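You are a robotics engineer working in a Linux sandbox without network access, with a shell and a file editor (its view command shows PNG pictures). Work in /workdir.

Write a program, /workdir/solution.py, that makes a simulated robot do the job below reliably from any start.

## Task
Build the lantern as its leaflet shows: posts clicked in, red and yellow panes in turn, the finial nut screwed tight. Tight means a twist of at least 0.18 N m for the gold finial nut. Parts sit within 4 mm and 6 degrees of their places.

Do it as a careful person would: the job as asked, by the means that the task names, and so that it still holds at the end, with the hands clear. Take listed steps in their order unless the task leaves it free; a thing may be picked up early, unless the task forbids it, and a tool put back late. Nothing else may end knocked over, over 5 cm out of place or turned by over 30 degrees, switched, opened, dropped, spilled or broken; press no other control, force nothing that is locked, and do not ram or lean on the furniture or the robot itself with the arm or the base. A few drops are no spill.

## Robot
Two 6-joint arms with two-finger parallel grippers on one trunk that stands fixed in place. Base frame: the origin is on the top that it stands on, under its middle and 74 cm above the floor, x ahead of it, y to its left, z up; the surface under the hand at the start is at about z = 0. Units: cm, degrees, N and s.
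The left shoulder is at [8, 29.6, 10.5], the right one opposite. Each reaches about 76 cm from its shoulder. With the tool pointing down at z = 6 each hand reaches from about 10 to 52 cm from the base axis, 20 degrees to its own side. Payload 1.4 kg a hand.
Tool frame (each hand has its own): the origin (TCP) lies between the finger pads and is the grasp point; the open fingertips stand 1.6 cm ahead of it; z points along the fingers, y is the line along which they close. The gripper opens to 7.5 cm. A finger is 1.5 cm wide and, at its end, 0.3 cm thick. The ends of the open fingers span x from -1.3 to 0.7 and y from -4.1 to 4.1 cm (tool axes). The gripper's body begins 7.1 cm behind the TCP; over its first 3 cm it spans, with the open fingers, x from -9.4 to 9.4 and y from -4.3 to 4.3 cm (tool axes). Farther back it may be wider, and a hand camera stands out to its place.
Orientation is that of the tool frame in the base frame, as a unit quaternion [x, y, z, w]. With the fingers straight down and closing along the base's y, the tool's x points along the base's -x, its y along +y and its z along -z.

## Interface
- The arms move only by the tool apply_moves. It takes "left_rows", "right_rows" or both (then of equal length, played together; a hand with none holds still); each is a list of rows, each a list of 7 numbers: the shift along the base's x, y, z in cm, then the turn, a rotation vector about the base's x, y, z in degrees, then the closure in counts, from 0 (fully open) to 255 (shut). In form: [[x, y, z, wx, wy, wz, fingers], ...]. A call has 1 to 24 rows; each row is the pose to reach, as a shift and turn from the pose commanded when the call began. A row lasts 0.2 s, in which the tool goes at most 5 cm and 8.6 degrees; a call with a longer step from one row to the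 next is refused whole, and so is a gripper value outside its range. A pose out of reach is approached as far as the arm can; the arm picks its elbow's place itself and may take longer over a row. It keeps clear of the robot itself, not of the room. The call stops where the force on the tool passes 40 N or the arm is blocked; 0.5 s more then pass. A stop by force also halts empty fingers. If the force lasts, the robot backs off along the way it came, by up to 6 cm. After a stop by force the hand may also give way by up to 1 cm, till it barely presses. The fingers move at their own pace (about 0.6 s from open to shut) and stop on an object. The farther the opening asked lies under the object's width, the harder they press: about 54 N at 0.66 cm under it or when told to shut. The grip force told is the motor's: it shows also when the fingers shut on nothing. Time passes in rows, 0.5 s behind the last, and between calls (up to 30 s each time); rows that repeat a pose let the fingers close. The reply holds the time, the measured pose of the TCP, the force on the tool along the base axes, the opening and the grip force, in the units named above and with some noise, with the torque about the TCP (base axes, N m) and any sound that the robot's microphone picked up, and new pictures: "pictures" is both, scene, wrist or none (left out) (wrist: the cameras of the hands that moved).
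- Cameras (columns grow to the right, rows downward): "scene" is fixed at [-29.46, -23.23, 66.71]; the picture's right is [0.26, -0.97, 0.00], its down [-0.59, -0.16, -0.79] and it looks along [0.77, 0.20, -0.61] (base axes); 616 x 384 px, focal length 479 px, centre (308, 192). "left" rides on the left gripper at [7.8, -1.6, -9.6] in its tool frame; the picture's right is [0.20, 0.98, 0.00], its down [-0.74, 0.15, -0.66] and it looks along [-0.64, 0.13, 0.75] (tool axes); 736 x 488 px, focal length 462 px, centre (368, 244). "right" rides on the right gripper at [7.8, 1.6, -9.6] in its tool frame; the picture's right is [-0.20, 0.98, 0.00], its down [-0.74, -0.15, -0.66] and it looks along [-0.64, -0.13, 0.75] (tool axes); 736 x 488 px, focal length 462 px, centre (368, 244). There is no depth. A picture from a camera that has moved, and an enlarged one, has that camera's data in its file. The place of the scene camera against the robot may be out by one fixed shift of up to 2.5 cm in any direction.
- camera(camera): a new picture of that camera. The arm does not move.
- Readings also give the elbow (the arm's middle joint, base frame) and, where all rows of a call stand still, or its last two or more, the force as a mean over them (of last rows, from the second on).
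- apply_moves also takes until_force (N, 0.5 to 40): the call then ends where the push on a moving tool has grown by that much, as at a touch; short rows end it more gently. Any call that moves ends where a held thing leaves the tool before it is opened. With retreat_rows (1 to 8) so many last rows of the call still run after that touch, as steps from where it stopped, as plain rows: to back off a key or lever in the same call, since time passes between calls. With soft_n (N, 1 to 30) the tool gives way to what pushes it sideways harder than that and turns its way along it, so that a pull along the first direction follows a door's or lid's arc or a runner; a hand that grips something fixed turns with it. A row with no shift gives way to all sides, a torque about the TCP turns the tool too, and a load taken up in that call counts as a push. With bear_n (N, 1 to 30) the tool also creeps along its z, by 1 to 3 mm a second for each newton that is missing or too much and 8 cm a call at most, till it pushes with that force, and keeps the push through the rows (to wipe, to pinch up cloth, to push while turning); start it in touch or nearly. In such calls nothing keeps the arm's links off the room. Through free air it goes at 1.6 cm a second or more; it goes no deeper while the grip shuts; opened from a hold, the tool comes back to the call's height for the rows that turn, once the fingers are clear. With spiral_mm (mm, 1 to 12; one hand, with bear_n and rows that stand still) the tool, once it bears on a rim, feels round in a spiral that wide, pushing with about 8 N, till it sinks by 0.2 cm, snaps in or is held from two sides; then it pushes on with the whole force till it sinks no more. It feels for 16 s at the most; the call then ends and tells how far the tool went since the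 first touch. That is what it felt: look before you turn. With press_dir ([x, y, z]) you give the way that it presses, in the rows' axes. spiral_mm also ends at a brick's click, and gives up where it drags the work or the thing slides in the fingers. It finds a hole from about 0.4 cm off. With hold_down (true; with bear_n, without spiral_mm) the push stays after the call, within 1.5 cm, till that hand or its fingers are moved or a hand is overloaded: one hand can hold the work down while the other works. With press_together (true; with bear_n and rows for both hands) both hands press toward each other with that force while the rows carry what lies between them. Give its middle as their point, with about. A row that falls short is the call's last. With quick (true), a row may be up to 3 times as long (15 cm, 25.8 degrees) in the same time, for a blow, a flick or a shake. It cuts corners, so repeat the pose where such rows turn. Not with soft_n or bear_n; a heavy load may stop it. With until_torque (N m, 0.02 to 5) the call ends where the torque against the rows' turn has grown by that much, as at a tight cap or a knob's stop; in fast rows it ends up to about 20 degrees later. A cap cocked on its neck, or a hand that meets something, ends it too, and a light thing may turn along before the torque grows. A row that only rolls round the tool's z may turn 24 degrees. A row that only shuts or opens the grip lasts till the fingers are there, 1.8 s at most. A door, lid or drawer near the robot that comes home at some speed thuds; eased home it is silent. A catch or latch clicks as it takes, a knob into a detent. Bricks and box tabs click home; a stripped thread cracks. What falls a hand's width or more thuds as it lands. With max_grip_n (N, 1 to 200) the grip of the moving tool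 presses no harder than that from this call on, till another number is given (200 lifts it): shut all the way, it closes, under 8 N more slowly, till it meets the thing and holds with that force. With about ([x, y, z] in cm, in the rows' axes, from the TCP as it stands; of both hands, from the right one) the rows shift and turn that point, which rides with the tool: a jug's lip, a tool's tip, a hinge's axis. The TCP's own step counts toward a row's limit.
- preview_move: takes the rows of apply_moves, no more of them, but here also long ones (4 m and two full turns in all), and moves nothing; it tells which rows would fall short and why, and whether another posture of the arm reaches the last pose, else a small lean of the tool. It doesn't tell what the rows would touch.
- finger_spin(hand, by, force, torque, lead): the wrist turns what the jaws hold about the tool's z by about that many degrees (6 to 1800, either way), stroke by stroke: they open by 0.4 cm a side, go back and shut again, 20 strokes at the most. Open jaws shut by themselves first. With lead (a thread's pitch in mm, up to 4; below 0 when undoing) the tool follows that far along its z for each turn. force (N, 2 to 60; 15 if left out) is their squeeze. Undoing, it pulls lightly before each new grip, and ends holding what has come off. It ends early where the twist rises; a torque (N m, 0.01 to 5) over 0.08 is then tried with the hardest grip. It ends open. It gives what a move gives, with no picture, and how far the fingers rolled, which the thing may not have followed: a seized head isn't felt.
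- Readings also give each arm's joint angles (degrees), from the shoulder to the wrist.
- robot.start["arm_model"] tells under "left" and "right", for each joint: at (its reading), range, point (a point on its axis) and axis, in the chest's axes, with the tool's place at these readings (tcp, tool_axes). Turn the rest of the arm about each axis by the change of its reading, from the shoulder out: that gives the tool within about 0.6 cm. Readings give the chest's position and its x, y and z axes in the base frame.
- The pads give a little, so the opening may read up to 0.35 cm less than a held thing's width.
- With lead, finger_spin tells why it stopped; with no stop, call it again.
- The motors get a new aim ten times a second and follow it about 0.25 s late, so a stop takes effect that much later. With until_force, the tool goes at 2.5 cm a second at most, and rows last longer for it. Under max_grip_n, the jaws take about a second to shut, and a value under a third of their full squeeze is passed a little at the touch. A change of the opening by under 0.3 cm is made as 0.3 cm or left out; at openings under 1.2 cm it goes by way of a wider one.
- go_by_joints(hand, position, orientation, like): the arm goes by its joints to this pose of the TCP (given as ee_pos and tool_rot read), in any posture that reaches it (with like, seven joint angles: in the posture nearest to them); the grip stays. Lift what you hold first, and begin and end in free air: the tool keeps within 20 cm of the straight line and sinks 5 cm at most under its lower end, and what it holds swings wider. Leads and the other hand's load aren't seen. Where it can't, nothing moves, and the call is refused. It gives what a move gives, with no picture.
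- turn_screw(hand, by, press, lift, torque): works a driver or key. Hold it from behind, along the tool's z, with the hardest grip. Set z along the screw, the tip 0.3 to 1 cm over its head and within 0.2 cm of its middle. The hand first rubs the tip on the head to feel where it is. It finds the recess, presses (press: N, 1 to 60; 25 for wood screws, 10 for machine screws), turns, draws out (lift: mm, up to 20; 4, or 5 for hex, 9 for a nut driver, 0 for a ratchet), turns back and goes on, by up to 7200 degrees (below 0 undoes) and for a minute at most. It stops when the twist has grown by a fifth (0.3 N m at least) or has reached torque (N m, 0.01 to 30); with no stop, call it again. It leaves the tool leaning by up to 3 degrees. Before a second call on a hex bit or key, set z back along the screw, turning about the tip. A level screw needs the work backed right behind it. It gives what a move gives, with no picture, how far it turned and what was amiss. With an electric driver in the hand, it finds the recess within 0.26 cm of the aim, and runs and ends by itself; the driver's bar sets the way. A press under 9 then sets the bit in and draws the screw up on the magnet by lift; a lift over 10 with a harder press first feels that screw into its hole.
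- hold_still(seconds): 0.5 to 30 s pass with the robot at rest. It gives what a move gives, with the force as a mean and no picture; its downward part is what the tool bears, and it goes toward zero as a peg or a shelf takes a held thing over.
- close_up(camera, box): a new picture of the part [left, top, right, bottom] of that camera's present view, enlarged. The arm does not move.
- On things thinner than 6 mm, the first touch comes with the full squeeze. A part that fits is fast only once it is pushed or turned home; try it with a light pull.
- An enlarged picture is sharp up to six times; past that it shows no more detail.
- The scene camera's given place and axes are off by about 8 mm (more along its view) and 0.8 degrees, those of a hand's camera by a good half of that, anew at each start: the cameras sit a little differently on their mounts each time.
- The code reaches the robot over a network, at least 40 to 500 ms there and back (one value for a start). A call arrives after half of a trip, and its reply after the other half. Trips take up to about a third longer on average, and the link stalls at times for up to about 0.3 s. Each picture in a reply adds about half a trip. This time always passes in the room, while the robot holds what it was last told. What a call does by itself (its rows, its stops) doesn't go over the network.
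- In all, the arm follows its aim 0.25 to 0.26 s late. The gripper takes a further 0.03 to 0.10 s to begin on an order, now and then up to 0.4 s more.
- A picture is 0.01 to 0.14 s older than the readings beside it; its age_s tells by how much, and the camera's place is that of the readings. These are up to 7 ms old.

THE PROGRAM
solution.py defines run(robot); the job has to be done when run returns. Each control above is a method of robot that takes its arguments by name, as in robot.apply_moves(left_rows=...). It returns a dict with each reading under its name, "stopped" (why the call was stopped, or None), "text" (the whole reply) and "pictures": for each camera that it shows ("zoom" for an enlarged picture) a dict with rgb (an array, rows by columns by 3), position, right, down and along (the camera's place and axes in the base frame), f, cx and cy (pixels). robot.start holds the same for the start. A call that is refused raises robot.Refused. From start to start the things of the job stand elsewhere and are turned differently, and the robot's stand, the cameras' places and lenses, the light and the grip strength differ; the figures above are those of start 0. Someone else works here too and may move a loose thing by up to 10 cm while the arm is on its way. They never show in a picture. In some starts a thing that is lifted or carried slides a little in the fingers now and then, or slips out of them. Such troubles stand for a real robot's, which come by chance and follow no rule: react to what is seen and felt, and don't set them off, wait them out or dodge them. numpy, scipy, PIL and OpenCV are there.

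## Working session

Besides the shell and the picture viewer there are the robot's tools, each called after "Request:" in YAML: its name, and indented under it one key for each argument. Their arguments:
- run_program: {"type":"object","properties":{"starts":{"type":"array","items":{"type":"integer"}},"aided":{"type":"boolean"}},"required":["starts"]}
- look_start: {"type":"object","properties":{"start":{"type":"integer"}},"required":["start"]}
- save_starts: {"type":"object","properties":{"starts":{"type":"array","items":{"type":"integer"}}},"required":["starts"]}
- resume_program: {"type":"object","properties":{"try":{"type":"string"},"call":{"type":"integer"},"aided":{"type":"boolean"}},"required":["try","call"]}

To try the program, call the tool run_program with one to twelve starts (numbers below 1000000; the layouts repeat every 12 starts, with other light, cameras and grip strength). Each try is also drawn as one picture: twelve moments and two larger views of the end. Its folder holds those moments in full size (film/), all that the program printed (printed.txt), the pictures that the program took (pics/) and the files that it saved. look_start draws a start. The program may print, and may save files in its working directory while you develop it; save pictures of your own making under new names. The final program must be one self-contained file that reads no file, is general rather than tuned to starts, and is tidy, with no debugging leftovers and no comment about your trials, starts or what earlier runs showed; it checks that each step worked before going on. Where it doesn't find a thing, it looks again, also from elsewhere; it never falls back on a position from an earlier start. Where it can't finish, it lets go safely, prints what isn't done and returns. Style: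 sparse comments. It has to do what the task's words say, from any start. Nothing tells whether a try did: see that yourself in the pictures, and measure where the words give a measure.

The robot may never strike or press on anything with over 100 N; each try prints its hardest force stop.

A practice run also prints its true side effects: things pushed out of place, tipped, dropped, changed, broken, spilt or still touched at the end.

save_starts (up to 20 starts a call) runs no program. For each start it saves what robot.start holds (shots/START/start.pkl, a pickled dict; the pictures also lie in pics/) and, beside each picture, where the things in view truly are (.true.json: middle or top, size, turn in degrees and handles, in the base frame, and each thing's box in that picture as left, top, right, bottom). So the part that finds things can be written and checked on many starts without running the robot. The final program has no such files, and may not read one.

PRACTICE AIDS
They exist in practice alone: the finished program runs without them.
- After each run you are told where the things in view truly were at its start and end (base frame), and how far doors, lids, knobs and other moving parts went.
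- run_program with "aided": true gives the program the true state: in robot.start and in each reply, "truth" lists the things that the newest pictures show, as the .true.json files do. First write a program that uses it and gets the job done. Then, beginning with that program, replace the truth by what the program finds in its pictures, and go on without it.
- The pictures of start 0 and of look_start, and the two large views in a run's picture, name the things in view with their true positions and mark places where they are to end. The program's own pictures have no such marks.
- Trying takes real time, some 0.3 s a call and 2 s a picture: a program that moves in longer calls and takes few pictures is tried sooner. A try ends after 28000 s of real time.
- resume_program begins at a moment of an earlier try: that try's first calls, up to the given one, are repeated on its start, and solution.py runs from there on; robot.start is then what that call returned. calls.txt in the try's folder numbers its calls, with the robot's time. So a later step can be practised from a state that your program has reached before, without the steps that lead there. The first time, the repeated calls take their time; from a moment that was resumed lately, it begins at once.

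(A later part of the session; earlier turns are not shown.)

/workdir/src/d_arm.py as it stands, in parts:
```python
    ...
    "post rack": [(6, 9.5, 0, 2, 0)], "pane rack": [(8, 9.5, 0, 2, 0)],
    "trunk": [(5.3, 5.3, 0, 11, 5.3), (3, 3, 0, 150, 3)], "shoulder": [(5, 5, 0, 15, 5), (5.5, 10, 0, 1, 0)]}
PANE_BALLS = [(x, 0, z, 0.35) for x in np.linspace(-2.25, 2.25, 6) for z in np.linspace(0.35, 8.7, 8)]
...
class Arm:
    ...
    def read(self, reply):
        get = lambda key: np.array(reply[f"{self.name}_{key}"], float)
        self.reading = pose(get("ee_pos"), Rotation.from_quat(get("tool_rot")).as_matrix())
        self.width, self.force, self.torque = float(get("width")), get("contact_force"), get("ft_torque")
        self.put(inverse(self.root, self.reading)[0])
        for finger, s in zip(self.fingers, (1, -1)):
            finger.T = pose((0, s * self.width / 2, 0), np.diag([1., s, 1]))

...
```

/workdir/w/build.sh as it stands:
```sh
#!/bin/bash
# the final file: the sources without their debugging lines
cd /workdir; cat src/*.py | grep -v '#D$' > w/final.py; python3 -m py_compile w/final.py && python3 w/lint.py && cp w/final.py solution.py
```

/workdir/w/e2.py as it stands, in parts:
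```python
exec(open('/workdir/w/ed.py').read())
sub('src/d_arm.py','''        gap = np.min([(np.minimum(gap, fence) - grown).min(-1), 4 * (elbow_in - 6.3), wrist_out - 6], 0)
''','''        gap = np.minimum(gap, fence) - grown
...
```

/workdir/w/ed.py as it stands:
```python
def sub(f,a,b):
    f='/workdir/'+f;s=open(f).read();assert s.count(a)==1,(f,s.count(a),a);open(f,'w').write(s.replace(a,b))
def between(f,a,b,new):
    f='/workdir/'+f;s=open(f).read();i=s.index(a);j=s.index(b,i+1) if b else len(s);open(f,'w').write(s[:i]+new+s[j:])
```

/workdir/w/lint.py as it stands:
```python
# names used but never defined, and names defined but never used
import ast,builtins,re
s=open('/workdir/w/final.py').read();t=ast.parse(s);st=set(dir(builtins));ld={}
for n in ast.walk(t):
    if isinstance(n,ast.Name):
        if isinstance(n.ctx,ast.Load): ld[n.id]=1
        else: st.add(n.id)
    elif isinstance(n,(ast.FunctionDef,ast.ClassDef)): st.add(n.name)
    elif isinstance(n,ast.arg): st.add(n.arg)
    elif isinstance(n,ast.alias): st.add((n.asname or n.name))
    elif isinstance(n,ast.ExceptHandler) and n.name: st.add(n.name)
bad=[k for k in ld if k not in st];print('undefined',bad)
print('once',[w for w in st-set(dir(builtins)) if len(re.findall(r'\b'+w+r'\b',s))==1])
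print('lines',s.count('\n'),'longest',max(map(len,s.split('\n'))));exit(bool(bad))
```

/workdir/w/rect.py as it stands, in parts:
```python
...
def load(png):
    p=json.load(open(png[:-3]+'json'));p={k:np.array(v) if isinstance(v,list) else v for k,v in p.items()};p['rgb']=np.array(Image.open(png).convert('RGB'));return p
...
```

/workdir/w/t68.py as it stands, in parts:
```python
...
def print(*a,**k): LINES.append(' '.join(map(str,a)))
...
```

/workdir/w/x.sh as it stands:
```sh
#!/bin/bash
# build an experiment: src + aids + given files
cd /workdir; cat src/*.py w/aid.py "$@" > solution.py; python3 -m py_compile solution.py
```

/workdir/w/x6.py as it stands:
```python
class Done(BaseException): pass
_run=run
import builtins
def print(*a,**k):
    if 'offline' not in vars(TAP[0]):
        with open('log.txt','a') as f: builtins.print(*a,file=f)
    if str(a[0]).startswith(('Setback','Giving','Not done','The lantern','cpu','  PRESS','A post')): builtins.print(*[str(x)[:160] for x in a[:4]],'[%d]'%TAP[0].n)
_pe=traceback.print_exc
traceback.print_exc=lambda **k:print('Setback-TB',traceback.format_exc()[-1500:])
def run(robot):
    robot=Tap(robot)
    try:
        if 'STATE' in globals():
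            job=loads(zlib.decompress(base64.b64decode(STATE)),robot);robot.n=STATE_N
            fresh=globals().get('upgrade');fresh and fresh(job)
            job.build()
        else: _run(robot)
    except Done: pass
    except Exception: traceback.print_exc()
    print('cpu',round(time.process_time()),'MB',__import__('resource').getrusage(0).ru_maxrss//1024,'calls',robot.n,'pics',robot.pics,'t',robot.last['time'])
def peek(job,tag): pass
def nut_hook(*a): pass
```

```bash
cd /workdir; cat > w/t72.py <<'E'
import pickle,numpy as np
from scipy.optimize import differential_evolution
PB,r,bad,own,short,Q=pickle.load(open('w/body.pkl','rb'))
keep=np.r_[3:36,36:len(r):3];P=PB[:,keep];r=r[keep]
X=np.stack([P[...,0]-6,np.abs(np.abs(P[...,1])-30),P[...,2]],-1)
def gaps(x,X=X):
    hx,hy,z1,rr,x0=x
    a,b,c=np.abs(X[...,0]-x0)-hx,X[...,1]-hy,X[...,2]-z1
    d=np.sqrt(np.maximum(a,0)**2+np.maximum(b,0)**2+np.maximum(c,0)**2)-rr
    return (d-r-.8*(r>1.45))
def loss(x):
    g=gaps(x).min(1);p=1/(1+np.exp(np.clip(g/.5,-30,30)))
    return -(5*np.log(p[bad]+1e-2).sum()+np.log(1-p[~bad]+1e-2).sum())
o=differential_evolution(loss,[(0,8),(0,12),(0,16),(0,12),(-4,4)],maxiter=25,popsize=8,seed=0,tol=1e-3)
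g=gaps(o.x);print(o.x.round(1),o.fun,'missed',(g.min(1)[bad]>0).sum(),'of',bad.sum(),'false',(g.min(1)[~bad]<0).sum())
for k in np.flatnonzero(bad&(g.min(1)>0))[:30]: print(np.degrees(Q[k]).round(),short[k],g[k].min().round(1),keep[g[k].argmin()],P[k,g[k].argmin()].round(1),own[k,1].round())
import collections
print(collections.Counter(keep[g.argmin(1)[bad]]).most_common(12))
print(collections.Counter(keep[g.argmin(1)[~bad&(g.min(1)<0)]]).most_common(12))
E
python3 w/t72.py
```

```text
[ 0.   5.9  2.3  5.5 -1.2] 712.9755540053625 missed 32 of 119 false 105
[-40. -13. 143.  78. -44.  88.] 2.2 0.3 87 [ 6.7 19.2  5.6] 30.0
[ 22. -50. 149.  50. -67.  51.] 2.6 2.9 11 [14.4 31.1  9.3] 30.0
[  76.  -18.  138.   72.   38. -110.] 9.8 3.4 31 [  7.3 -18.8  12.2] -30.0
[  79.    4.  140.   75.  -29. -112.] 4.3 0.9 13 [  8.9 -17.4   6.5] -30.0
[-40. -13. 143.  78. -44.  88.] 2.3 0.3 87 [ 6.7 19.2  5.6] 30.0
[ -9. -30. 138.  82. -17.  55.] 0.4 3.4 75 [12.7 26.8  6.9] 30.0
[ 22. -50. 149.  50. -67.  51.] 2.6 2.9 11 [14.4 31.1  9.3] 30.0
[ 89. -17. 154.  65. -54. -99.] 2.8 1.0 14 [11.1 39.2  7.9] 30.0
[ 52. -28. 144.  46. -44.  38.] 1.3 0.4 11 [10.8 36.9  9.4] 30.0
[-66.  16. 144.  76.  50.  85.] 1.9 2.3 14 [14.2 22.   6. ] 30.0
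[ 18. -78. 166.  24. -23.  31.] 6.3 1.6 11 [14.6 35.3  6.2] 30.0
[-16. -61. 160.  49. -56.  63.] 7.9 0.6 11 [14.1 28.6  4.8] 30.0
[ 14. -69. 152.  35. -29.  28.] 2.6 3.6 11 [13.9 33.1 11. ] 30.0
[-52.  -3. 154.  62.  54.  91.] 2.4 2.2 12 [13.1 29.   8.3] 30.0
[-19. -41. 146.  51. -55.  49.] 3.0 2.6 11 [13.9 27.4  9.5] 30.0
[-21. -61. 155.  32. -42.  30.] 3.4 2.7 11 [14.3 26.3  9. ] 30.0
[  38.   -0.  145.   77.  -47. -107.] 2.3 4.9 13 [16.8 33.8  7.1] 30.0
[ 35. -25. 146.  42. -30.  29.] 1.6 0.9 11 [11.9 35.5  9.1] 30.0
[  9. -37. 146.  37. -24.   6.] 1.0 3.8 11 [13.8 28.5 11.3] 30.0
[-32.  -2. 143.  47.  63. -24.] 0.3 3.1 11 [ 13.9 -30.6  10.2] -30.0
[ 63.  -2. 138.  53. -31.  14.] 0.7 0.3 11 [  8.8 -22.4  10.4] -30.0
[  4. -61. 158.  28. -32.  12.] 2.4 2.6 11 [ 15.1 -29.    7.5] -30.0
[ 28. -28. 149.  34.  14.  -2.] 2.2 0.6 11 [ 11.4 -23.9   9.2] -30.0
[-50. -14. 138.  81.  10. -63.] 1.1 0.0 75 [ 10.1 -35.7   4.7] -30.0
[-70.   6. 140.  64.  25. 103.] 5.0 1.2 12 [ 10.8 -39.2   8.5] -30.0
[-81. -44. 142.  65.  64. -69.] 0.8 0.2 11 [  7.8 -38.3  10.6] -30.0
[-16. -57. 156.  55.  65. -69.] 5.6 0.8 11 [ 13.9 -31.5   5.7] -30.0
[-53.   1. 129.  82.  30. 102.] 3.1 7.8 69 [ 16.3 -40.9   9.3] -30.0
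[-83.  -3. 153.  60.  56.  79.] 2.4 0.1 12 [ 11.6 -35.8   6.9] -30.0
[-45. -71. 151.  37.  17. -29.] 2.2 1.7 11 [  9.4 -37.4  11.7] -30.0
[(np.int64(11), 49), (np.int64(75), 23), (np.int64(39), 7), (np.int64(16), 6), (np.int64(12), 6), (np.int64(48), 5), (np.int64(87), 3), (np.int64(57), 3), (np.int64(69), 3), (np.int64(13), 2), (np.int64(14), 2), (np.int64(84), 2)]
[(np.int64(11), 59), (np.int64(12), 17), (np.int64(16), 11), (np.int64(26), 5), (np.int64(31), 5), (np.int64(21), 2), (np.int64(17), 2), (np.int64(75), 2), (np.int64(27), 2)]
```

```bash
cd /workdir; cat > w/t72.py <<'E'
import pickle,numpy as np
from scipy.optimize import differential_evolution
PB,r,bad,own,short,Q=pickle.load(open('w/body.pkl','rb'))
keep=np.r_[3:36,36:len(r):2];P=PB[:,keep];r=r[keep]
X=np.stack([np.abs(P[...,0]-6),np.abs(np.abs(P[...,1])-30),P[...,2]],-1).astype('f4');r=r.astype('f4');grown=r+.8*(r>1.45)
def body(hx,hy,z1,rr):
    a,b=X[...,0]-hx+rr,X[...,1]-hy+rr
    side=np.hypot(np.maximum(a,0),np.maximum(b,0))+np.minimum(np.maximum(a,b),0)-rr;end=X[...,2]-z1
    return np.hypot(np.maximum(side,0),np.maximum(end,0))+np.minimum(np.maximum(side,end),0)
def gaps(x):
    hx,hy,z1,rr,R,z2=x
    return np.minimum(body(hx,hy,z1,rr),body(R,R,z2,R))-grown
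def loss(x):
    g=gaps(x).min(1);p=1/(1+np.exp(np.clip(g/.4,-30,30)))
    return -(5*np.log(p[bad]+1e-2).sum()+np.log(1-p[~bad]+1e-2).sum())
o=differential_evolution(loss,[(5,10),(9,15),(0,12),(0,5),(5,9),(8,18)],maxiter=25,popsize=8,seed=0,tol=1e-3,polish=False)
for x in (o.x,[5.5,10,1,0,5,15],[6.5,11,7,1,5,15],[7,12,7,3,5,15],[6,11.5,7,2,6,15]):
    g=gaps(np.array(x));print(np.round(x,1),round(loss(x)),'missed',(g.min(1)[bad]>0).sum(),(g.min(1)[bad]>1).sum(),'of',bad.sum(),'false',(g.min(1)[~bad]<0).sum())
g=gaps(o.x)
for k in np.flatnonzero(bad&(g.min(1)>0))[:30]: print(np.degrees(Q[k]).round(),short[k],g[k].min().round(1),keep[g[k].argmin()],P[k,g[k].argmin()].round(1),own[k,1].round())
E
time python3 w/t72.py
```

```text
[ 5.  10.9  4.3  5.   5.   8.9] 667 missed 31 7 of 119 false 154
[ 5.5 10.   1.   0.   5.  15. ] 1315 missed 79 30 of 119 false 220
[ 6.5 11.   7.   1.   5.  15. ] 2123 missed 5 2 of 119 false 757
[ 7 12  7  3  5 15] 2487 missed 5 2 of 119 false 829
[ 6.  11.5  7.   2.   6.  15. ] 2510 missed 2 2 of 119 false 972
[-40. -13. 143.  78. -44.  88.] 2.2 0.0 11 [14.4 29.5  7.8] 30.0
[ 22. -50. 149.  50. -67.  51.] 2.6 0.1 11 [14.4 31.1  9.3] 30.0
[  76.  -18.  138.   72.   38. -110.] 9.8 4.5 31 [  7.3 -18.8  12.2] -30.0
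[  79.    4.  140.   75.  -29. -112.] 4.3 0.5 104 [  9.4 -20.1   5.9] -30.0
[-40. -13. 143.  78. -44.  88.] 2.3 0.0 11 [14.4 29.5  7.8] 30.0
[ -9. -30. 138.  82. -17.  55.] 0.4 1.8 76 [12.5 27.2  6.9] 30.0
[ 64.  -7. 138.  82.   5.  64.] 2.9 0.5 40 [ 3.7 37.8  5.1] 30.0
[ 22. -50. 149.  50. -67.  51.] 2.6 0.1 11 [14.4 31.1  9.3] 30.0
[ 89. -17. 154.  65. -54. -99.] 2.8 0.1 16 [11.5 34.8 10.2] 30.0
[-66.  16. 144.  76.  50.  85.] 1.9 1.1 12 [12.7 24.8  9.9] 30.0
[-80.  46.  54.  67. -38.  71.] 0.4 1.4 76 [  7.4 -20.2   5.9] 30.0
[ 18. -78. 166.  24. -23.  31.] 6.3 0.6 11 [14.6 35.3  6.2] 30.0
[ 14. -69. 152.  35. -29.  28.] 2.6 0.6 11 [13.9 33.1 11. ] 30.0
[-21. -61. 155.  32. -42.  30.] 3.4 0.7 11 [14.3 26.3  9. ] 30.0
[  38.   -0.  145.   77.  -47. -107.] 2.3 2.3 15 [15.2 31.2 11.2] 30.0
[-85.  31.  90.  32. -25.  41.] 1.1 0.1 42 [  4.5 -18.9   3.2] 30.0
[  9. -37. 146.  37. -24.   6.] 1.0 0.4 11 [13.8 28.5 11.3] 30.0
[ 72. -15. 139.  77.  23. -39.] 1.8 0.5 74 [ 3.8 38.3  5. ] 30.0
[ 82.  25. 109. -14.  29. -30.] 1.1 0.3 74 [ 6.9 24.5  6.6] -30.0
[ 63.  -2. 138.  53. -31.  14.] 0.7 0.1 11 [  8.8 -22.4  10.4] -30.0
[  4. -61. 158.  28. -32.  12.] 2.4 0.7 11 [ 15.1 -29.    7.5] -30.0
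[-50. -14. 138.  81.  10. -63.] 1.1 0.2 74 [ 10.5 -35.6   4.7] -30.0
[-70.   6. 140.  64.  25. 103.] 5.0 0.9 104 [ 10.9 -41.    4.3] -30.0
[-81. -44. 142.  65.  64. -69.] 0.8 0.5 11 [  7.8 -38.3  10.6] -30.0
[-53.   1. 129.  82.  30. 102.] 3.1 6.6 12 [ 14.8 -37.9  15. ] -30.0
[ 80. -20. 137.  80. -16.  67.] 1.4 0.8 40 [  8.4 -21.4   5.4] -30.0
[-58. -24. 148.  62. -32.  65.] 1.2 0.6 52 [  7.6 -41.6   2.7] -30.0
[-45. -71. 151.  37.  17. -29.] 2.2 0.8 11 [  9.4 -37.4  11.7] -30.0
[ 76.   8. 140.  74. -39. -81.] 2.8 1.4 15 [ 10.9 -19.8   7.9] -30.0
[ 78.  26. 106.  -6.  23.  12.] 1.9 0.2 76 [ 9.  22.6  4.8] -30.0
real	0m21.653s
user	0m19.112s
sys	0m2.682s
```

```bash
cd /workdir; cp -r src w/src_bak15; python3 - <<'E'
exec(open('w/ed.py').read())
sub('src/d_arm.py','"shoulder": [(5, 5, 0, 15, 5), (5.5, 10, 0, 1, 0)]}','"shoulder": [(5, 5, 0, 15, 5), (5.5, 10, 0, 1, 0), (5.5, 11, 4, 6, 3)]}')
E
(python3 w/t33.py 0 1 2 3 4 5 > w/dry_a.txt 2>&1 &  python3 w/t33.py 11 7 8 9 10 > w/dry_b.txt 2>&1; wait); grep -h "==\|cpu\|Setback\|REACH\|Error\|Trouble" w/dry_a.txt w/dry_b.txt
```

```text
== layout 0
cpu 30 calls 335 t 605
== layout 1
cpu 40 calls 337 t 658
== layout 2
cpu 69 calls 329 t 648
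== layout 3
cpu 40 calls 354 t 668
== layout 4
cpu 30 calls 310 t 592
== layout 5
cpu 37 calls 354 t 672
== layout 11
cpu 44 calls 350 t 611
== layout 7
cpu 33 calls 346 t 646
== layout 8
cpu 50 calls 355 t 694
== layout 9
cpu 34 calls 310 t 596
== layout 10
cpu 69 calls 358 t 710
```

```bash
cd /workdir; w/build.sh && wc solution.py && cp solution.py w/final_v1.py
```

```text
undefined []
once ['run']
lines 2215 longest 143
  2215  14231 113332 solution.py
```

Request:
run_program:
  starts: [300,301,302,303,304,305,306,307]

```text
start 300: the program ran to its end; ended at 1274 s after 824 calls; force stops 0; side effects: none; picture: runs/042_start300/film.png
truly, at the start (base frame, cm): lantern base middle [36.1, -14.3, 7.2], turned 63.0 degrees; red lantern pane middle [54.3, -3.2, 5.1], turned 3.0 degrees; yellow lantern pane middle [62.9, -2.8, 5.1], turned 3.0 degrees; red lantern pane middle [62.5, 4.7, 5.1], turned 3.0 degrees; yellow lantern pane middle [53.9, 4.2, 5.1], turned 3.0 degrees; red lantern pane middle [53.6, 11.7, 5.1], turned 3.0 degrees; yellow lantern pane middle [62.2, 12.2, 5.1], turned 3.0 degrees; ring light middle [19.6, 14.4, 2.2], turned -33.0 degrees; lantern roof middle [35.4, 17.9, 1.9], turned 0.0 degrees; lantern post middle [10.4, -12.5, 5.3], turned 1.0 degrees; lantern post middle [17.4, -12.4, 5.3], turned 1.0 degrees; lantern post middle [10.3, -5.5, 5.3], turned 1.0 degrees; lantern post middle [17.3, -5.4, 5.3], turned 1.0 degrees; lantern post middle [10.2, 1.5, 5.3], turned 1.0 degrees; lantern post middle [17.2, 1.6, 5.3], turned 1.0 degrees; gold finial nut middle [33.0, 5.2, 1.3], turned -111.0 degrees
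truly, at the end (base frame, cm): red lantern pane middle [30.4, -11.3, 5.7], turned -118.0 degrees; lantern roof middle [35.9, -14.3, 11.6], turned -58.0 degrees; lantern post middle [28.7, -14.5, 5.9], turned 2.0 degrees; gold finial nut middle [35.9, -14.3, 15.3], turned 47.0 degrees; lantern leaflet middle [36.0, 37.1, 13.3], turned 0.0 degrees; post holder middle [13.8, -5.5, 1.0], turned 1.0 degrees
The nut's twist is 0.34 N m.
The lantern is built.

start 301: the program ran to its end; ended at 1453 s after 793 calls; force stops 0; side effects: none; picture: runs/042_start301/film.png
truly, at the start (base frame, cm): lantern base middle [19.8, -12.8, 7.2], turned 66.0 degrees; red lantern pane middle [28.9, -31.3, 5.1], turned -103.0 degrees; yellow lantern pane middle [26.9, -39.6, 5.1], turned -103.0 degrees; red lantern pane middle [34.2, -41.4, 5.1], turned -103.0 degrees; yellow lantern pane middle [36.2, -33.0, 5.1], turned -103.0 degrees; red lantern pane middle [43.5, -34.7, 5.1], turned -103.0 degrees; yellow lantern pane middle [41.5, -43.1, 5.1], turned -103.0 degrees; ring light middle [44.8, 6.5, 2.2], turned -24.0 degrees; lantern roof middle [47.3, -14.6, 1.9], turned -97.0 degrees; lantern post middle [18.2, 20.0, 5.3], turned -82.0 degrees; lantern post middle [19.2, 13.1, 5.3], turned -82.0 degrees; lantern post middle [25.1, 21.0, 5.3], turned -82.0 degrees; lantern post middle [26.1, 14.0, 5.3], turned -82.0 degrees; lantern post middle [33.0, 15.0, 5.3], turned -82.0 degrees; gold finial nut middle [14.4, 3.2, 1.3], turned 147.0 degrees; short gold divider middle [41.0, 29.9, 1.8], turned 0.0 degrees
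truly, at the end (base frame, cm): lantern base middle [20.2, -12.2, 7.2], turned 62.0 degrees; red lantern pane middle [14.7, -9.2, 5.7], turned -118.0 degrees; red lantern pane middle [25.3, -9.0, 5.7], turned -58.0 degrees; yellow lantern pane middle [20.1, -6.0, 5.7], turned -178.0 degrees; lantern roof middle [20.1, -12.2, 11.6], turned -57.0 degrees; lantern post middle [27.4, -11.9, 5.9], turned -109.0 degrees; lantern post middle [16.4, -6.1, 5.9], turned -148.0 degrees; lantern post middle [13.0, -12.4, 5.9], turned 165.0 degrees; lantern post middle [23.6, -5.8, 5.9], turned -99.0 degrees; gold finial nut middle [20.2, -12.2, 15.3], turned 103.0 degrees; fork carton middle [26.0, 29.4, 2.8], turned -90.0 degrees; short gold divider middle [26.0, 33.4, 1.8], turned 0.0 degrees; long gold divider middle [33.5, 36.9, 1.8], turned 0.0 degrees; divider holder middle [33.5, 32.7, 0.7], turned -90.0 degrees; short gold divider middle [41.0, 29.9, 1.8], turned 0.0 degrees; pane holder middle [35.2, -37.2, 1.0], turned -103.0 degrees
The nut's twist is 0.34 N m.
The lantern is built.

start 302: the program ran to its end; ended at 1354 s after 826 calls; force stops 0; side effects: none; picture: runs/042_start302/film.png
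truly, at the start (base frame, cm): lantern base middle [20.2, -7.9, 7.2], turned -54.0 degrees; red lantern pane middle [25.9, -26.9, 5.1], turned -97.0 degrees; yellow lantern pane middle [24.8, -35.5, 5.1], turned -97.0 degrees; red lantern pane middle [32.3, -36.4, 5.1], turned -97.0 degrees; yellow lantern pane middle [33.3, -27.8, 5.1], turned -97.0 degrees; red lantern pane middle [40.8, -28.7, 5.1], turned -97.0 degrees; yellow lantern pane middle [39.7, -37.3, 5.1], turned -97.0 degrees; ring light middle [19.0, 13.1, 2.2], turned 45.0 degrees; lantern roof middle [42.7, -7.0, 1.9], turned -86.0 degrees; lantern post middle [29.5, 26.8, 5.3], turned -100.0 degrees; lantern post middle [28.3, 19.9, 5.3], turned -100.0 degrees; lantern post middle [36.4, 25.6, 5.3], turned -100.0 degrees; lantern post middle [35.2, 18.7, 5.3], turned -100.0 degrees; lantern post middle [43.3, 24.4, 5.3], turned -100.0 degrees; lantern post middle [42.1, 17.5, 5.3], turned -100.0 degrees; gold finial nut middle [4.4, 12.1, 1.3], turned -74.0 degrees
truly, at the end (base frame, cm): lantern base middle [20.0, -8.2, 7.2], turned -55.0 degrees; red lantern pane middle [25.1, -4.6, 5.7], turned -55.0 degrees; lantern roof middle [20.0, -8.2, 11.6], turned -55.0 degrees; lantern post middle [27.1, -7.6, 5.9], turned -124.0 degrees; lantern post middle [23.0, -1.7, 5.9], turned -134.0 degrees; gold finial nut middle [20.0, -8.2, 15.3], turned -147.0 degrees; fork carton middle [21.0, 34.4, 2.8], turned -90.0 degrees; short gold divider middle [21.0, 38.4, 1.8], turned 0.0 degrees; pane holder middle [32.8, -32.1, 1.0], turned -97.0 degrees; short gold divider middle [36.0, 34.9, 1.8], turned 0.0 degrees; divider holder middle [28.5, 37.7, 0.7], turned -90.0 degrees; long gold divider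 middle [28.5, 41.9, 1.8], turned 0.0 degrees; short gold divider middle [36.0, 38.4, 1.8], turned 0.0 degrees; post holder middle [35.8, 22.1, 1.0], turned -100.0 degrees
Setback: the nut slipped out of the fingers
The nut's twist is 0.33 N m.
The lantern is built.

start 303: the program ran to its end; ended at 1684 s after 909 calls; force stops 0; side effects: none; picture: runs/042_start303/film.png
truly, at the start (base frame, cm): lantern base middle [27.0, -8.0, 7.2], turned -124.0 degrees; red lantern pane middle [34.3, -26.3, 5.1], turned -93.0 degrees; yellow lantern pane middle [33.9, -34.9, 5.1], turned -93.0 degrees; red lantern pane middle [41.4, -35.3, 5.1], turned -93.0 degrees; yellow lantern pane middle [41.8, -26.7, 5.1], turned -93.0 degrees; red lantern pane middle [49.2, -27.0, 5.1], turned -93.0 degrees; yellow lantern pane middle [48.8, -35.6, 5.1], turned -93.0 degrees; ring light middle [51.3, 6.1, 2.2], turned 27.0 degrees; lantern roof middle [53.0, -11.0, 1.9], turned -90.0 degrees; lantern post middle [23.5, 23.6, 5.3], turned -85.0 degrees; lantern post middle [24.1, 16.7, 5.3], turned -85.0 degrees; lantern post middle [30.5, 24.2, 5.3], turned -85.0 degrees; lantern post middle [31.1, 17.2, 5.3], turned -85.0 degrees; lantern post middle [37.5, 24.8, 5.3], turned -85.0 degrees; lantern post middle [38.0, 17.8, 5.3], turned -85.0 degrees; gold finial nut middle [49.2, 13.9, 1.3], turned 10.0 degrees
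truly, at the end (base frame, cm): lantern base middle [27.0, -7.2, 7.2], turned -128.0 degrees; red lantern pane middle [32.8, -4.8, 5.7], turned -68.0 degrees; yellow lantern pane middle [27.8, -1.0, 5.7], turned -7.0 degrees; lantern roof middle [27.1, -7.2, 11.6], turned -67.0 degrees; lantern post middle [31.4, -1.5, 5.9], turned -126.0 degrees; lantern post middle [24.3, -0.5, 5.9], turned -139.0 degrees; gold finial nut middle [27.0, -7.2, 15.3], turned -74.0 degrees; post holder middle [30.8, 20.7, 1.0], turned -85.0 degrees; pane holder middle [41.6, -31.0, 1.0], turned -93.0 degrees; divider holder middle [38.5, 37.7, 0.7], turned -90.0 degrees; long gold divider middle [38.5, 41.9, 1.8], turned 0.0 degrees; short gold divider middle [46.0, 34.9, 1.8], turned 0.0 degrees; short gold divider middle [46.0, 38.4, 1.8], turned 0.0 degrees
The nut's twist is 0.44 N m.
The lantern is built.

start 304: the program ran to its end; ended at 1287 s after 852 calls; force stops 0; side effects: none; picture: runs/042_start304/film.png
truly, at the start (base frame, cm): lantern base middle [23.4, -10.6, 7.2], turned 94.0 degrees; red lantern pane middle [29.9, -33.0, 5.1], turned -89.0 degrees; yellow lantern pane middle [30.0, -41.6, 5.1], turned -89.0 degrees; red lantern pane middle [37.5, -41.5, 5.1], turned -89.0 degrees; yellow lantern pane middle [37.4, -32.9, 5.1], turned -89.0 degrees; red lantern pane middle [44.9, -32.8, 5.1], turned -89.0 degrees; yellow lantern pane middle [45.0, -41.4, 5.1], turned -89.0 degrees; ring light middle [49.8, 14.5, 2.2], turned -154.0 degrees; lantern roof middle [47.8, -15.4, 1.9], turned -100.0 degrees; lantern post middle [26.4, 20.6, 5.3], turned -91.0 degrees; lantern post middle [26.3, 13.6, 5.3], turned -91.0 degrees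; lantern post middle [33.4, 20.4, 5.3], turned -91.0 degrees; lantern post middle [33.3, 13.4, 5.3], turned -91.0 degrees; lantern post middle [40.4, 20.3, 5.3], turned -91.0 degrees; lantern post middle [40.3, 13.3, 5.3], turned -91.0 degrees; gold finial nut middle [44.3, 2.8, 1.3], turned 176.0 degrees
truly, at the end (base frame, cm): lantern base middle [22.9, -10.6, 7.2], turned 93.0 degrees; yellow lantern pane middle [19.4, -5.1, 5.7], turned 33.0 degrees; lantern roof middle [22.9, -10.6, 11.6], turned -83.0 degrees; lantern post middle [22.5, -3.4, 5.9], turned -109.0 degrees; lantern post middle [16.5, -7.3, 5.9], turned -136.0 degrees; gold finial nut middle [22.9, -10.6, 15.3], turned 2.0 degrees; fork carton middle [31.0, 29.4, 2.8], turned -90.0 degrees; pane holder middle [37.4, -37.2, 1.0], turned -89.0 degrees; divider holder middle [38.5, 32.7, 0.7], turned -90.0 degrees; post holder middle [33.4, 16.9, 1.0], turned -91.0 degrees; long red box middle [31.5, 58.4, 1.7], turned -90.0 degrees
Setback: the roof does not sit right
Setback: the roof does not sit right
The nut's twist is 0.33 N m.
The lantern is built.

start 305: the program ran to its end; ended at 1182 s after 779 calls; force stops 0; side effects: none; picture: runs/042_start305/film.png
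truly, at the start (base frame, cm): lantern base middle [27.8, -14.5, 7.2], turned -59.0 degrees; red lantern pane middle [29.5, -32.2, 5.1], turned -96.0 degrees; yellow lantern pane middle [28.6, -40.7, 5.1], turned -96.0 degrees; red lantern pane middle [36.1, -41.5, 5.1], turned -96.0 degrees; yellow lantern pane middle [37.0, -32.9, 5.1], turned -96.0 degrees; red lantern pane middle [44.4, -33.7, 5.1], turned -96.0 degrees; yellow lantern pane middle [43.6, -42.3, 5.1], turned -96.0 degrees; ring light middle [44.5, 0.5, 2.2], turned 145.0 degrees; lantern roof middle [50.3, -14.6, 1.9], turned -95.0 degrees; lantern post middle [31.9, 20.8, 5.3], turned -94.0 degrees; lantern post middle [31.4, 13.9, 5.3], turned -94.0 degrees; lantern post middle [38.8, 20.3, 5.3], turned -94.0 degrees; lantern post middle [38.3, 13.4, 5.3], turned -94.0 degrees; lantern post middle [45.8, 19.8, 5.3], turned -94.0 degrees; lantern post middle [45.3, 12.9, 5.3], turned -94.0 degrees; gold finial nut middle [51.6, 6.2, 1.3], turned 145.0 degrees
truly, at the end (base frame, cm): lantern base middle [27.5, -14.6, 7.2], turned -60.0 degrees; red lantern pane middle [22.1, -11.5, 5.7], turned 61.0 degrees; red lantern pane middle [32.9, -11.5, 5.7], turned 120.0 degrees; yellow lantern pane middle [27.5, -8.4, 5.7], turned 0.0 degrees; lantern roof middle [27.6, -14.6, 11.6], turned -119.0 degrees; lantern post middle [23.9, -8.4, 5.9], turned -139.0 degrees; lantern post middle [31.1, -8.3, 5.9], turned -120.0 degrees; lantern post middle [20.3, -14.7, 5.9], turned -148.0 degrees; gold finial nut middle [27.5, -14.6, 15.3], turned 50.0 degrees; fork carton middle [31.0, 29.4, 2.8], turned -90.0 degrees; short gold divider middle [31.0, 33.4, 1.8], turned 0.0 degrees; long gold divider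 middle [38.5, 36.9, 1.8], turned 0.0 degrees; pane holder middle [36.5, -37.2, 1.0], turned -96.0 degrees; divider holder middle [38.5, 32.7, 0.7], turned -90.0 degrees; short gold divider middle [46.0, 29.9, 1.8], turned 0.0 degrees; short gold divider middle [46.0, 33.4, 1.8], turned 0.0 degrees
The nut's twist is 0.33 N m.
The lantern is built.

start 306: the program ran to its end; ended at 1624 s after 832 calls; force stops 3, the hardest at 47 N; side effects: none; picture: runs/042_start306/film.png
truly, at the start (base frame, cm): lantern base middle [23.6, -12.6, 7.2], turned 23.0 degrees; red lantern pane middle [25.8, -32.8, 5.1], turned -89.0 degrees; yellow lantern pane middle [26.0, -41.4, 5.1], turned -89.0 degrees; red lantern pane middle [33.5, -41.2, 5.1], turned -89.0 degrees; yellow lantern pane middle [33.3, -32.6, 5.1], turned -89.0 degrees; red lantern pane middle [40.8, -32.4, 5.1], turned -89.0 degrees; yellow lantern pane middle [41.0, -41.0, 5.1], turned -89.0 degrees; ring light middle [51.6, -31.9, 2.2], turned -72.0 degrees; lantern roof middle [46.9, -13.1, 1.9], turned -94.0 degrees; lantern post middle [17.0, 21.3, 5.3], turned -99.0 degrees; lantern post middle [15.9, 14.4, 5.3], turned -99.0 degrees; lantern post middle [23.9, 20.3, 5.3], turned -99.0 degrees; lantern post middle [22.9, 13.3, 5.3], turned -99.0 degrees; lantern post middle [30.9, 19.2, 5.3], turned -99.0 degrees; lantern post middle [29.8, 12.3, 5.3], turned -99.0 degrees; gold finial nut middle [54.1, 9.7, 1.3], turned -113.0 degrees
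truly, at the end (base frame, cm): lantern base middle [24.4, -12.0, 7.2], turned 18.0 degrees; yellow lantern pane middle [22.5, -6.1, 5.7], turned 18.0 degrees; red lantern pane middle [18.3, -10.7, 5.7], turned 78.0 degrees; lantern roof middle [24.4, -12.1, 11.6], turned -103.0 degrees; lantern post middle [17.5, -14.3, 5.9], turned -161.0 degrees; lantern post middle [19.0, -7.2, 5.9], turned 177.0 degrees; lantern post middle [25.9, -5.0, 5.9], turned -102.0 degrees; gold finial nut middle [24.4, -12.0, 15.3], turned 85.0 degrees; fork carton middle [26.2, 29.5, 2.8], turned -89.0 degrees; short gold divider middle [26.1, 33.5, 1.8], turned 1.0 degrees; long gold divider middle [33.6, 37.1, 1.8], turned 1.0 degrees; divider holder middle [33.6, 32.9, 0.7], turned -89.0 degrees; pane holder middle [33.4, -36.9, 1.0], turned -89.0 degrees; short gold divider middle [41.2, 30.2, 1.8], turned 1.0 degrees; short gold divider middle [41.1, 33.7, 1.8], turned 1.0 degrees; post holder middle [23.4, 16.8, 1.0], turned -99.0 degrees
Setback: the roof does not sit right
Setback: the nut is not seen well in the fingers
The nut's twist is 0.33 N m.
The lantern is built.

start 307: the program ran to its end; ended at 1220 s after 810 calls; force stops 0; side effects: none; picture: runs/042_start307/film.png
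truly, at the start (base frame, cm): lantern base middle [32.0, -11.0, 7.2], turned -90.0 degrees; red lantern pane middle [36.1, -26.1, 5.1], turned -102.0 degrees; yellow lantern pane middle [34.3, -34.5, 5.1], turned -102.0 degrees; red lantern pane middle [41.7, -36.1, 5.1], turned -102.0 degrees; yellow lantern pane middle [43.5, -27.7, 5.1], turned -102.0 degrees; red lantern pane middle [50.8, -29.3, 5.1], turned -102.0 degrees; yellow lantern pane middle [49.0, -37.7, 5.1], turned -102.0 degrees; ring light middle [16.7, -4.5, 2.2], turned 152.0 degrees; lantern roof middle [50.7, -10.6, 1.9], turned -90.0 degrees; lantern post middle [29.2, 22.1, 5.3], turned -108.0 degrees; lantern post middle [27.0, 15.5, 5.3], turned -108.0 degrees; lantern post middle [35.8, 19.9, 5.3], turned -108.0 degrees; lantern post middle [33.6, 13.3, 5.3], turned -108.0 degrees; lantern post middle [42.5, 17.7, 5.3], turned -108.0 degrees; lantern post middle [40.2, 11.1, 5.3], turned -108.0 degrees; gold finial nut middle [54.6, 17.9, 1.3], turned -147.0 degrees
truly, at the end (base frame, cm): lantern base middle [32.1, -10.8, 7.2], turned -94.0 degrees; yellow lantern pane middle [29.4, -5.0, 5.7], turned -154.0 degrees; red lantern pane middle [35.8, -5.5, 5.7], turned 146.0 degrees; lantern roof middle [32.2, -10.8, 11.6], turned -95.0 degrees; lantern post middle [38.6, -7.7, 5.9], turned -133.0 degrees; gold finial nut middle [32.1, -10.8, 15.3], turned -115.0 degrees; fork carton middle [31.0, 34.4, 2.8], turned -90.0 degrees; divider holder middle [38.5, 37.7, 0.7], turned -90.0 degrees; post holder middle [34.7, 16.6, 1.0], turned -108.0 degrees; pane holder middle [42.6, -31.9, 1.0], turned -102.0 degrees; short gold divider middle [46.0, 34.9, 1.8], turned 0.0 degrees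; short gold divider middle [46.0, 38.4, 1.8], turned 0.0 degrees
The nut's twist is 0.31 N m.
The lantern is built.
```

```bash
cd /workdir; head -3 runs/042_start306/calls.txt | cut -c1-300; grep -n -i "stop\|force" runs/042_start306/calls.txt | cut -c1-260 | head -20
```

```text
1 1.8 s apply_moves
2 4.0 s apply_moves
3 5.6 s apply_moves
```

View /workdir/runs/042_start306/film.png

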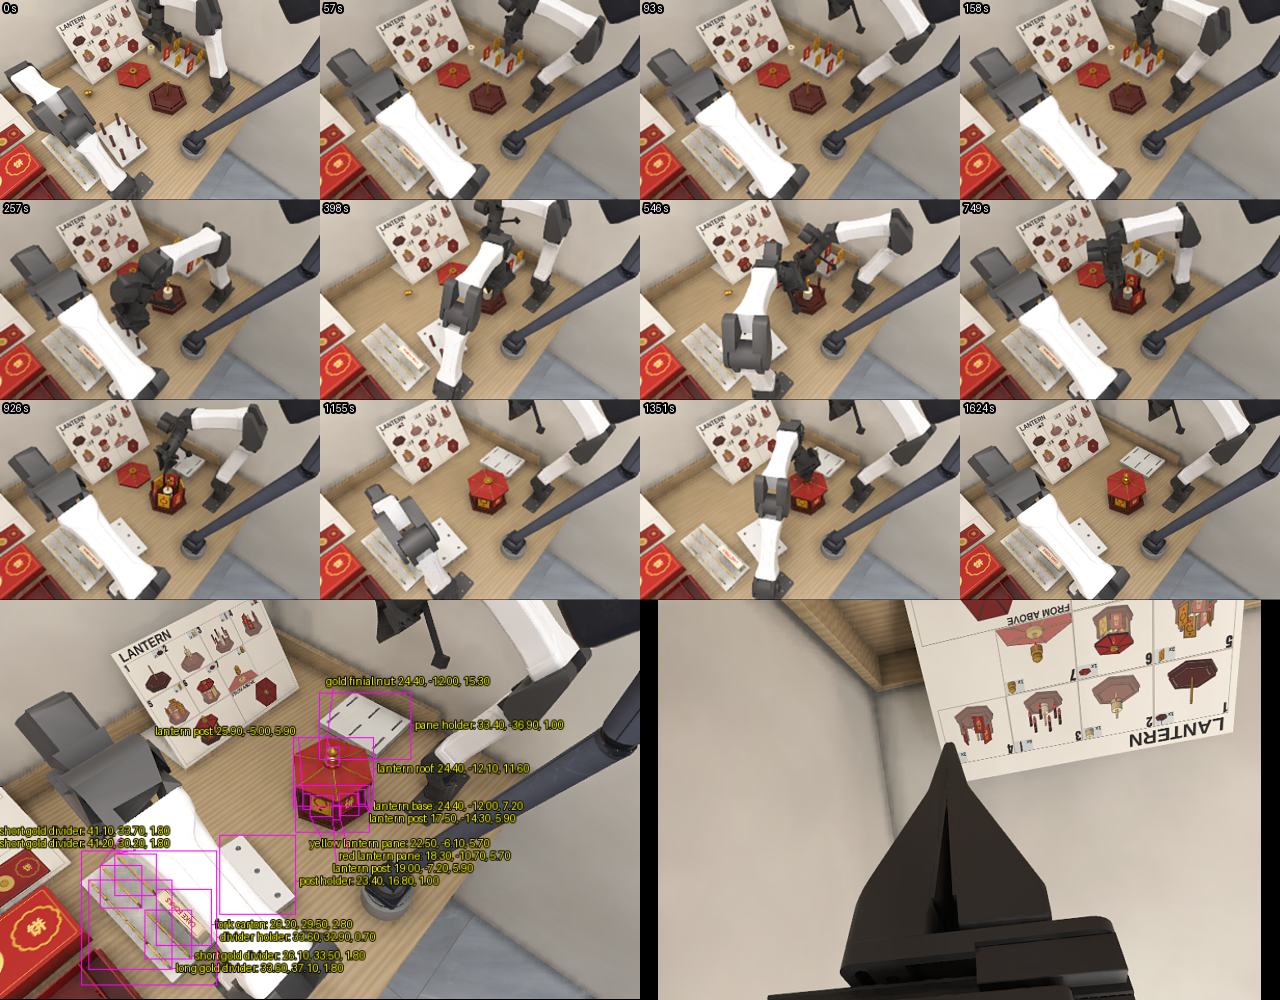

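```bash
cd /workdir; w/x.sh w/x6.py
```

```text
(no output)
```

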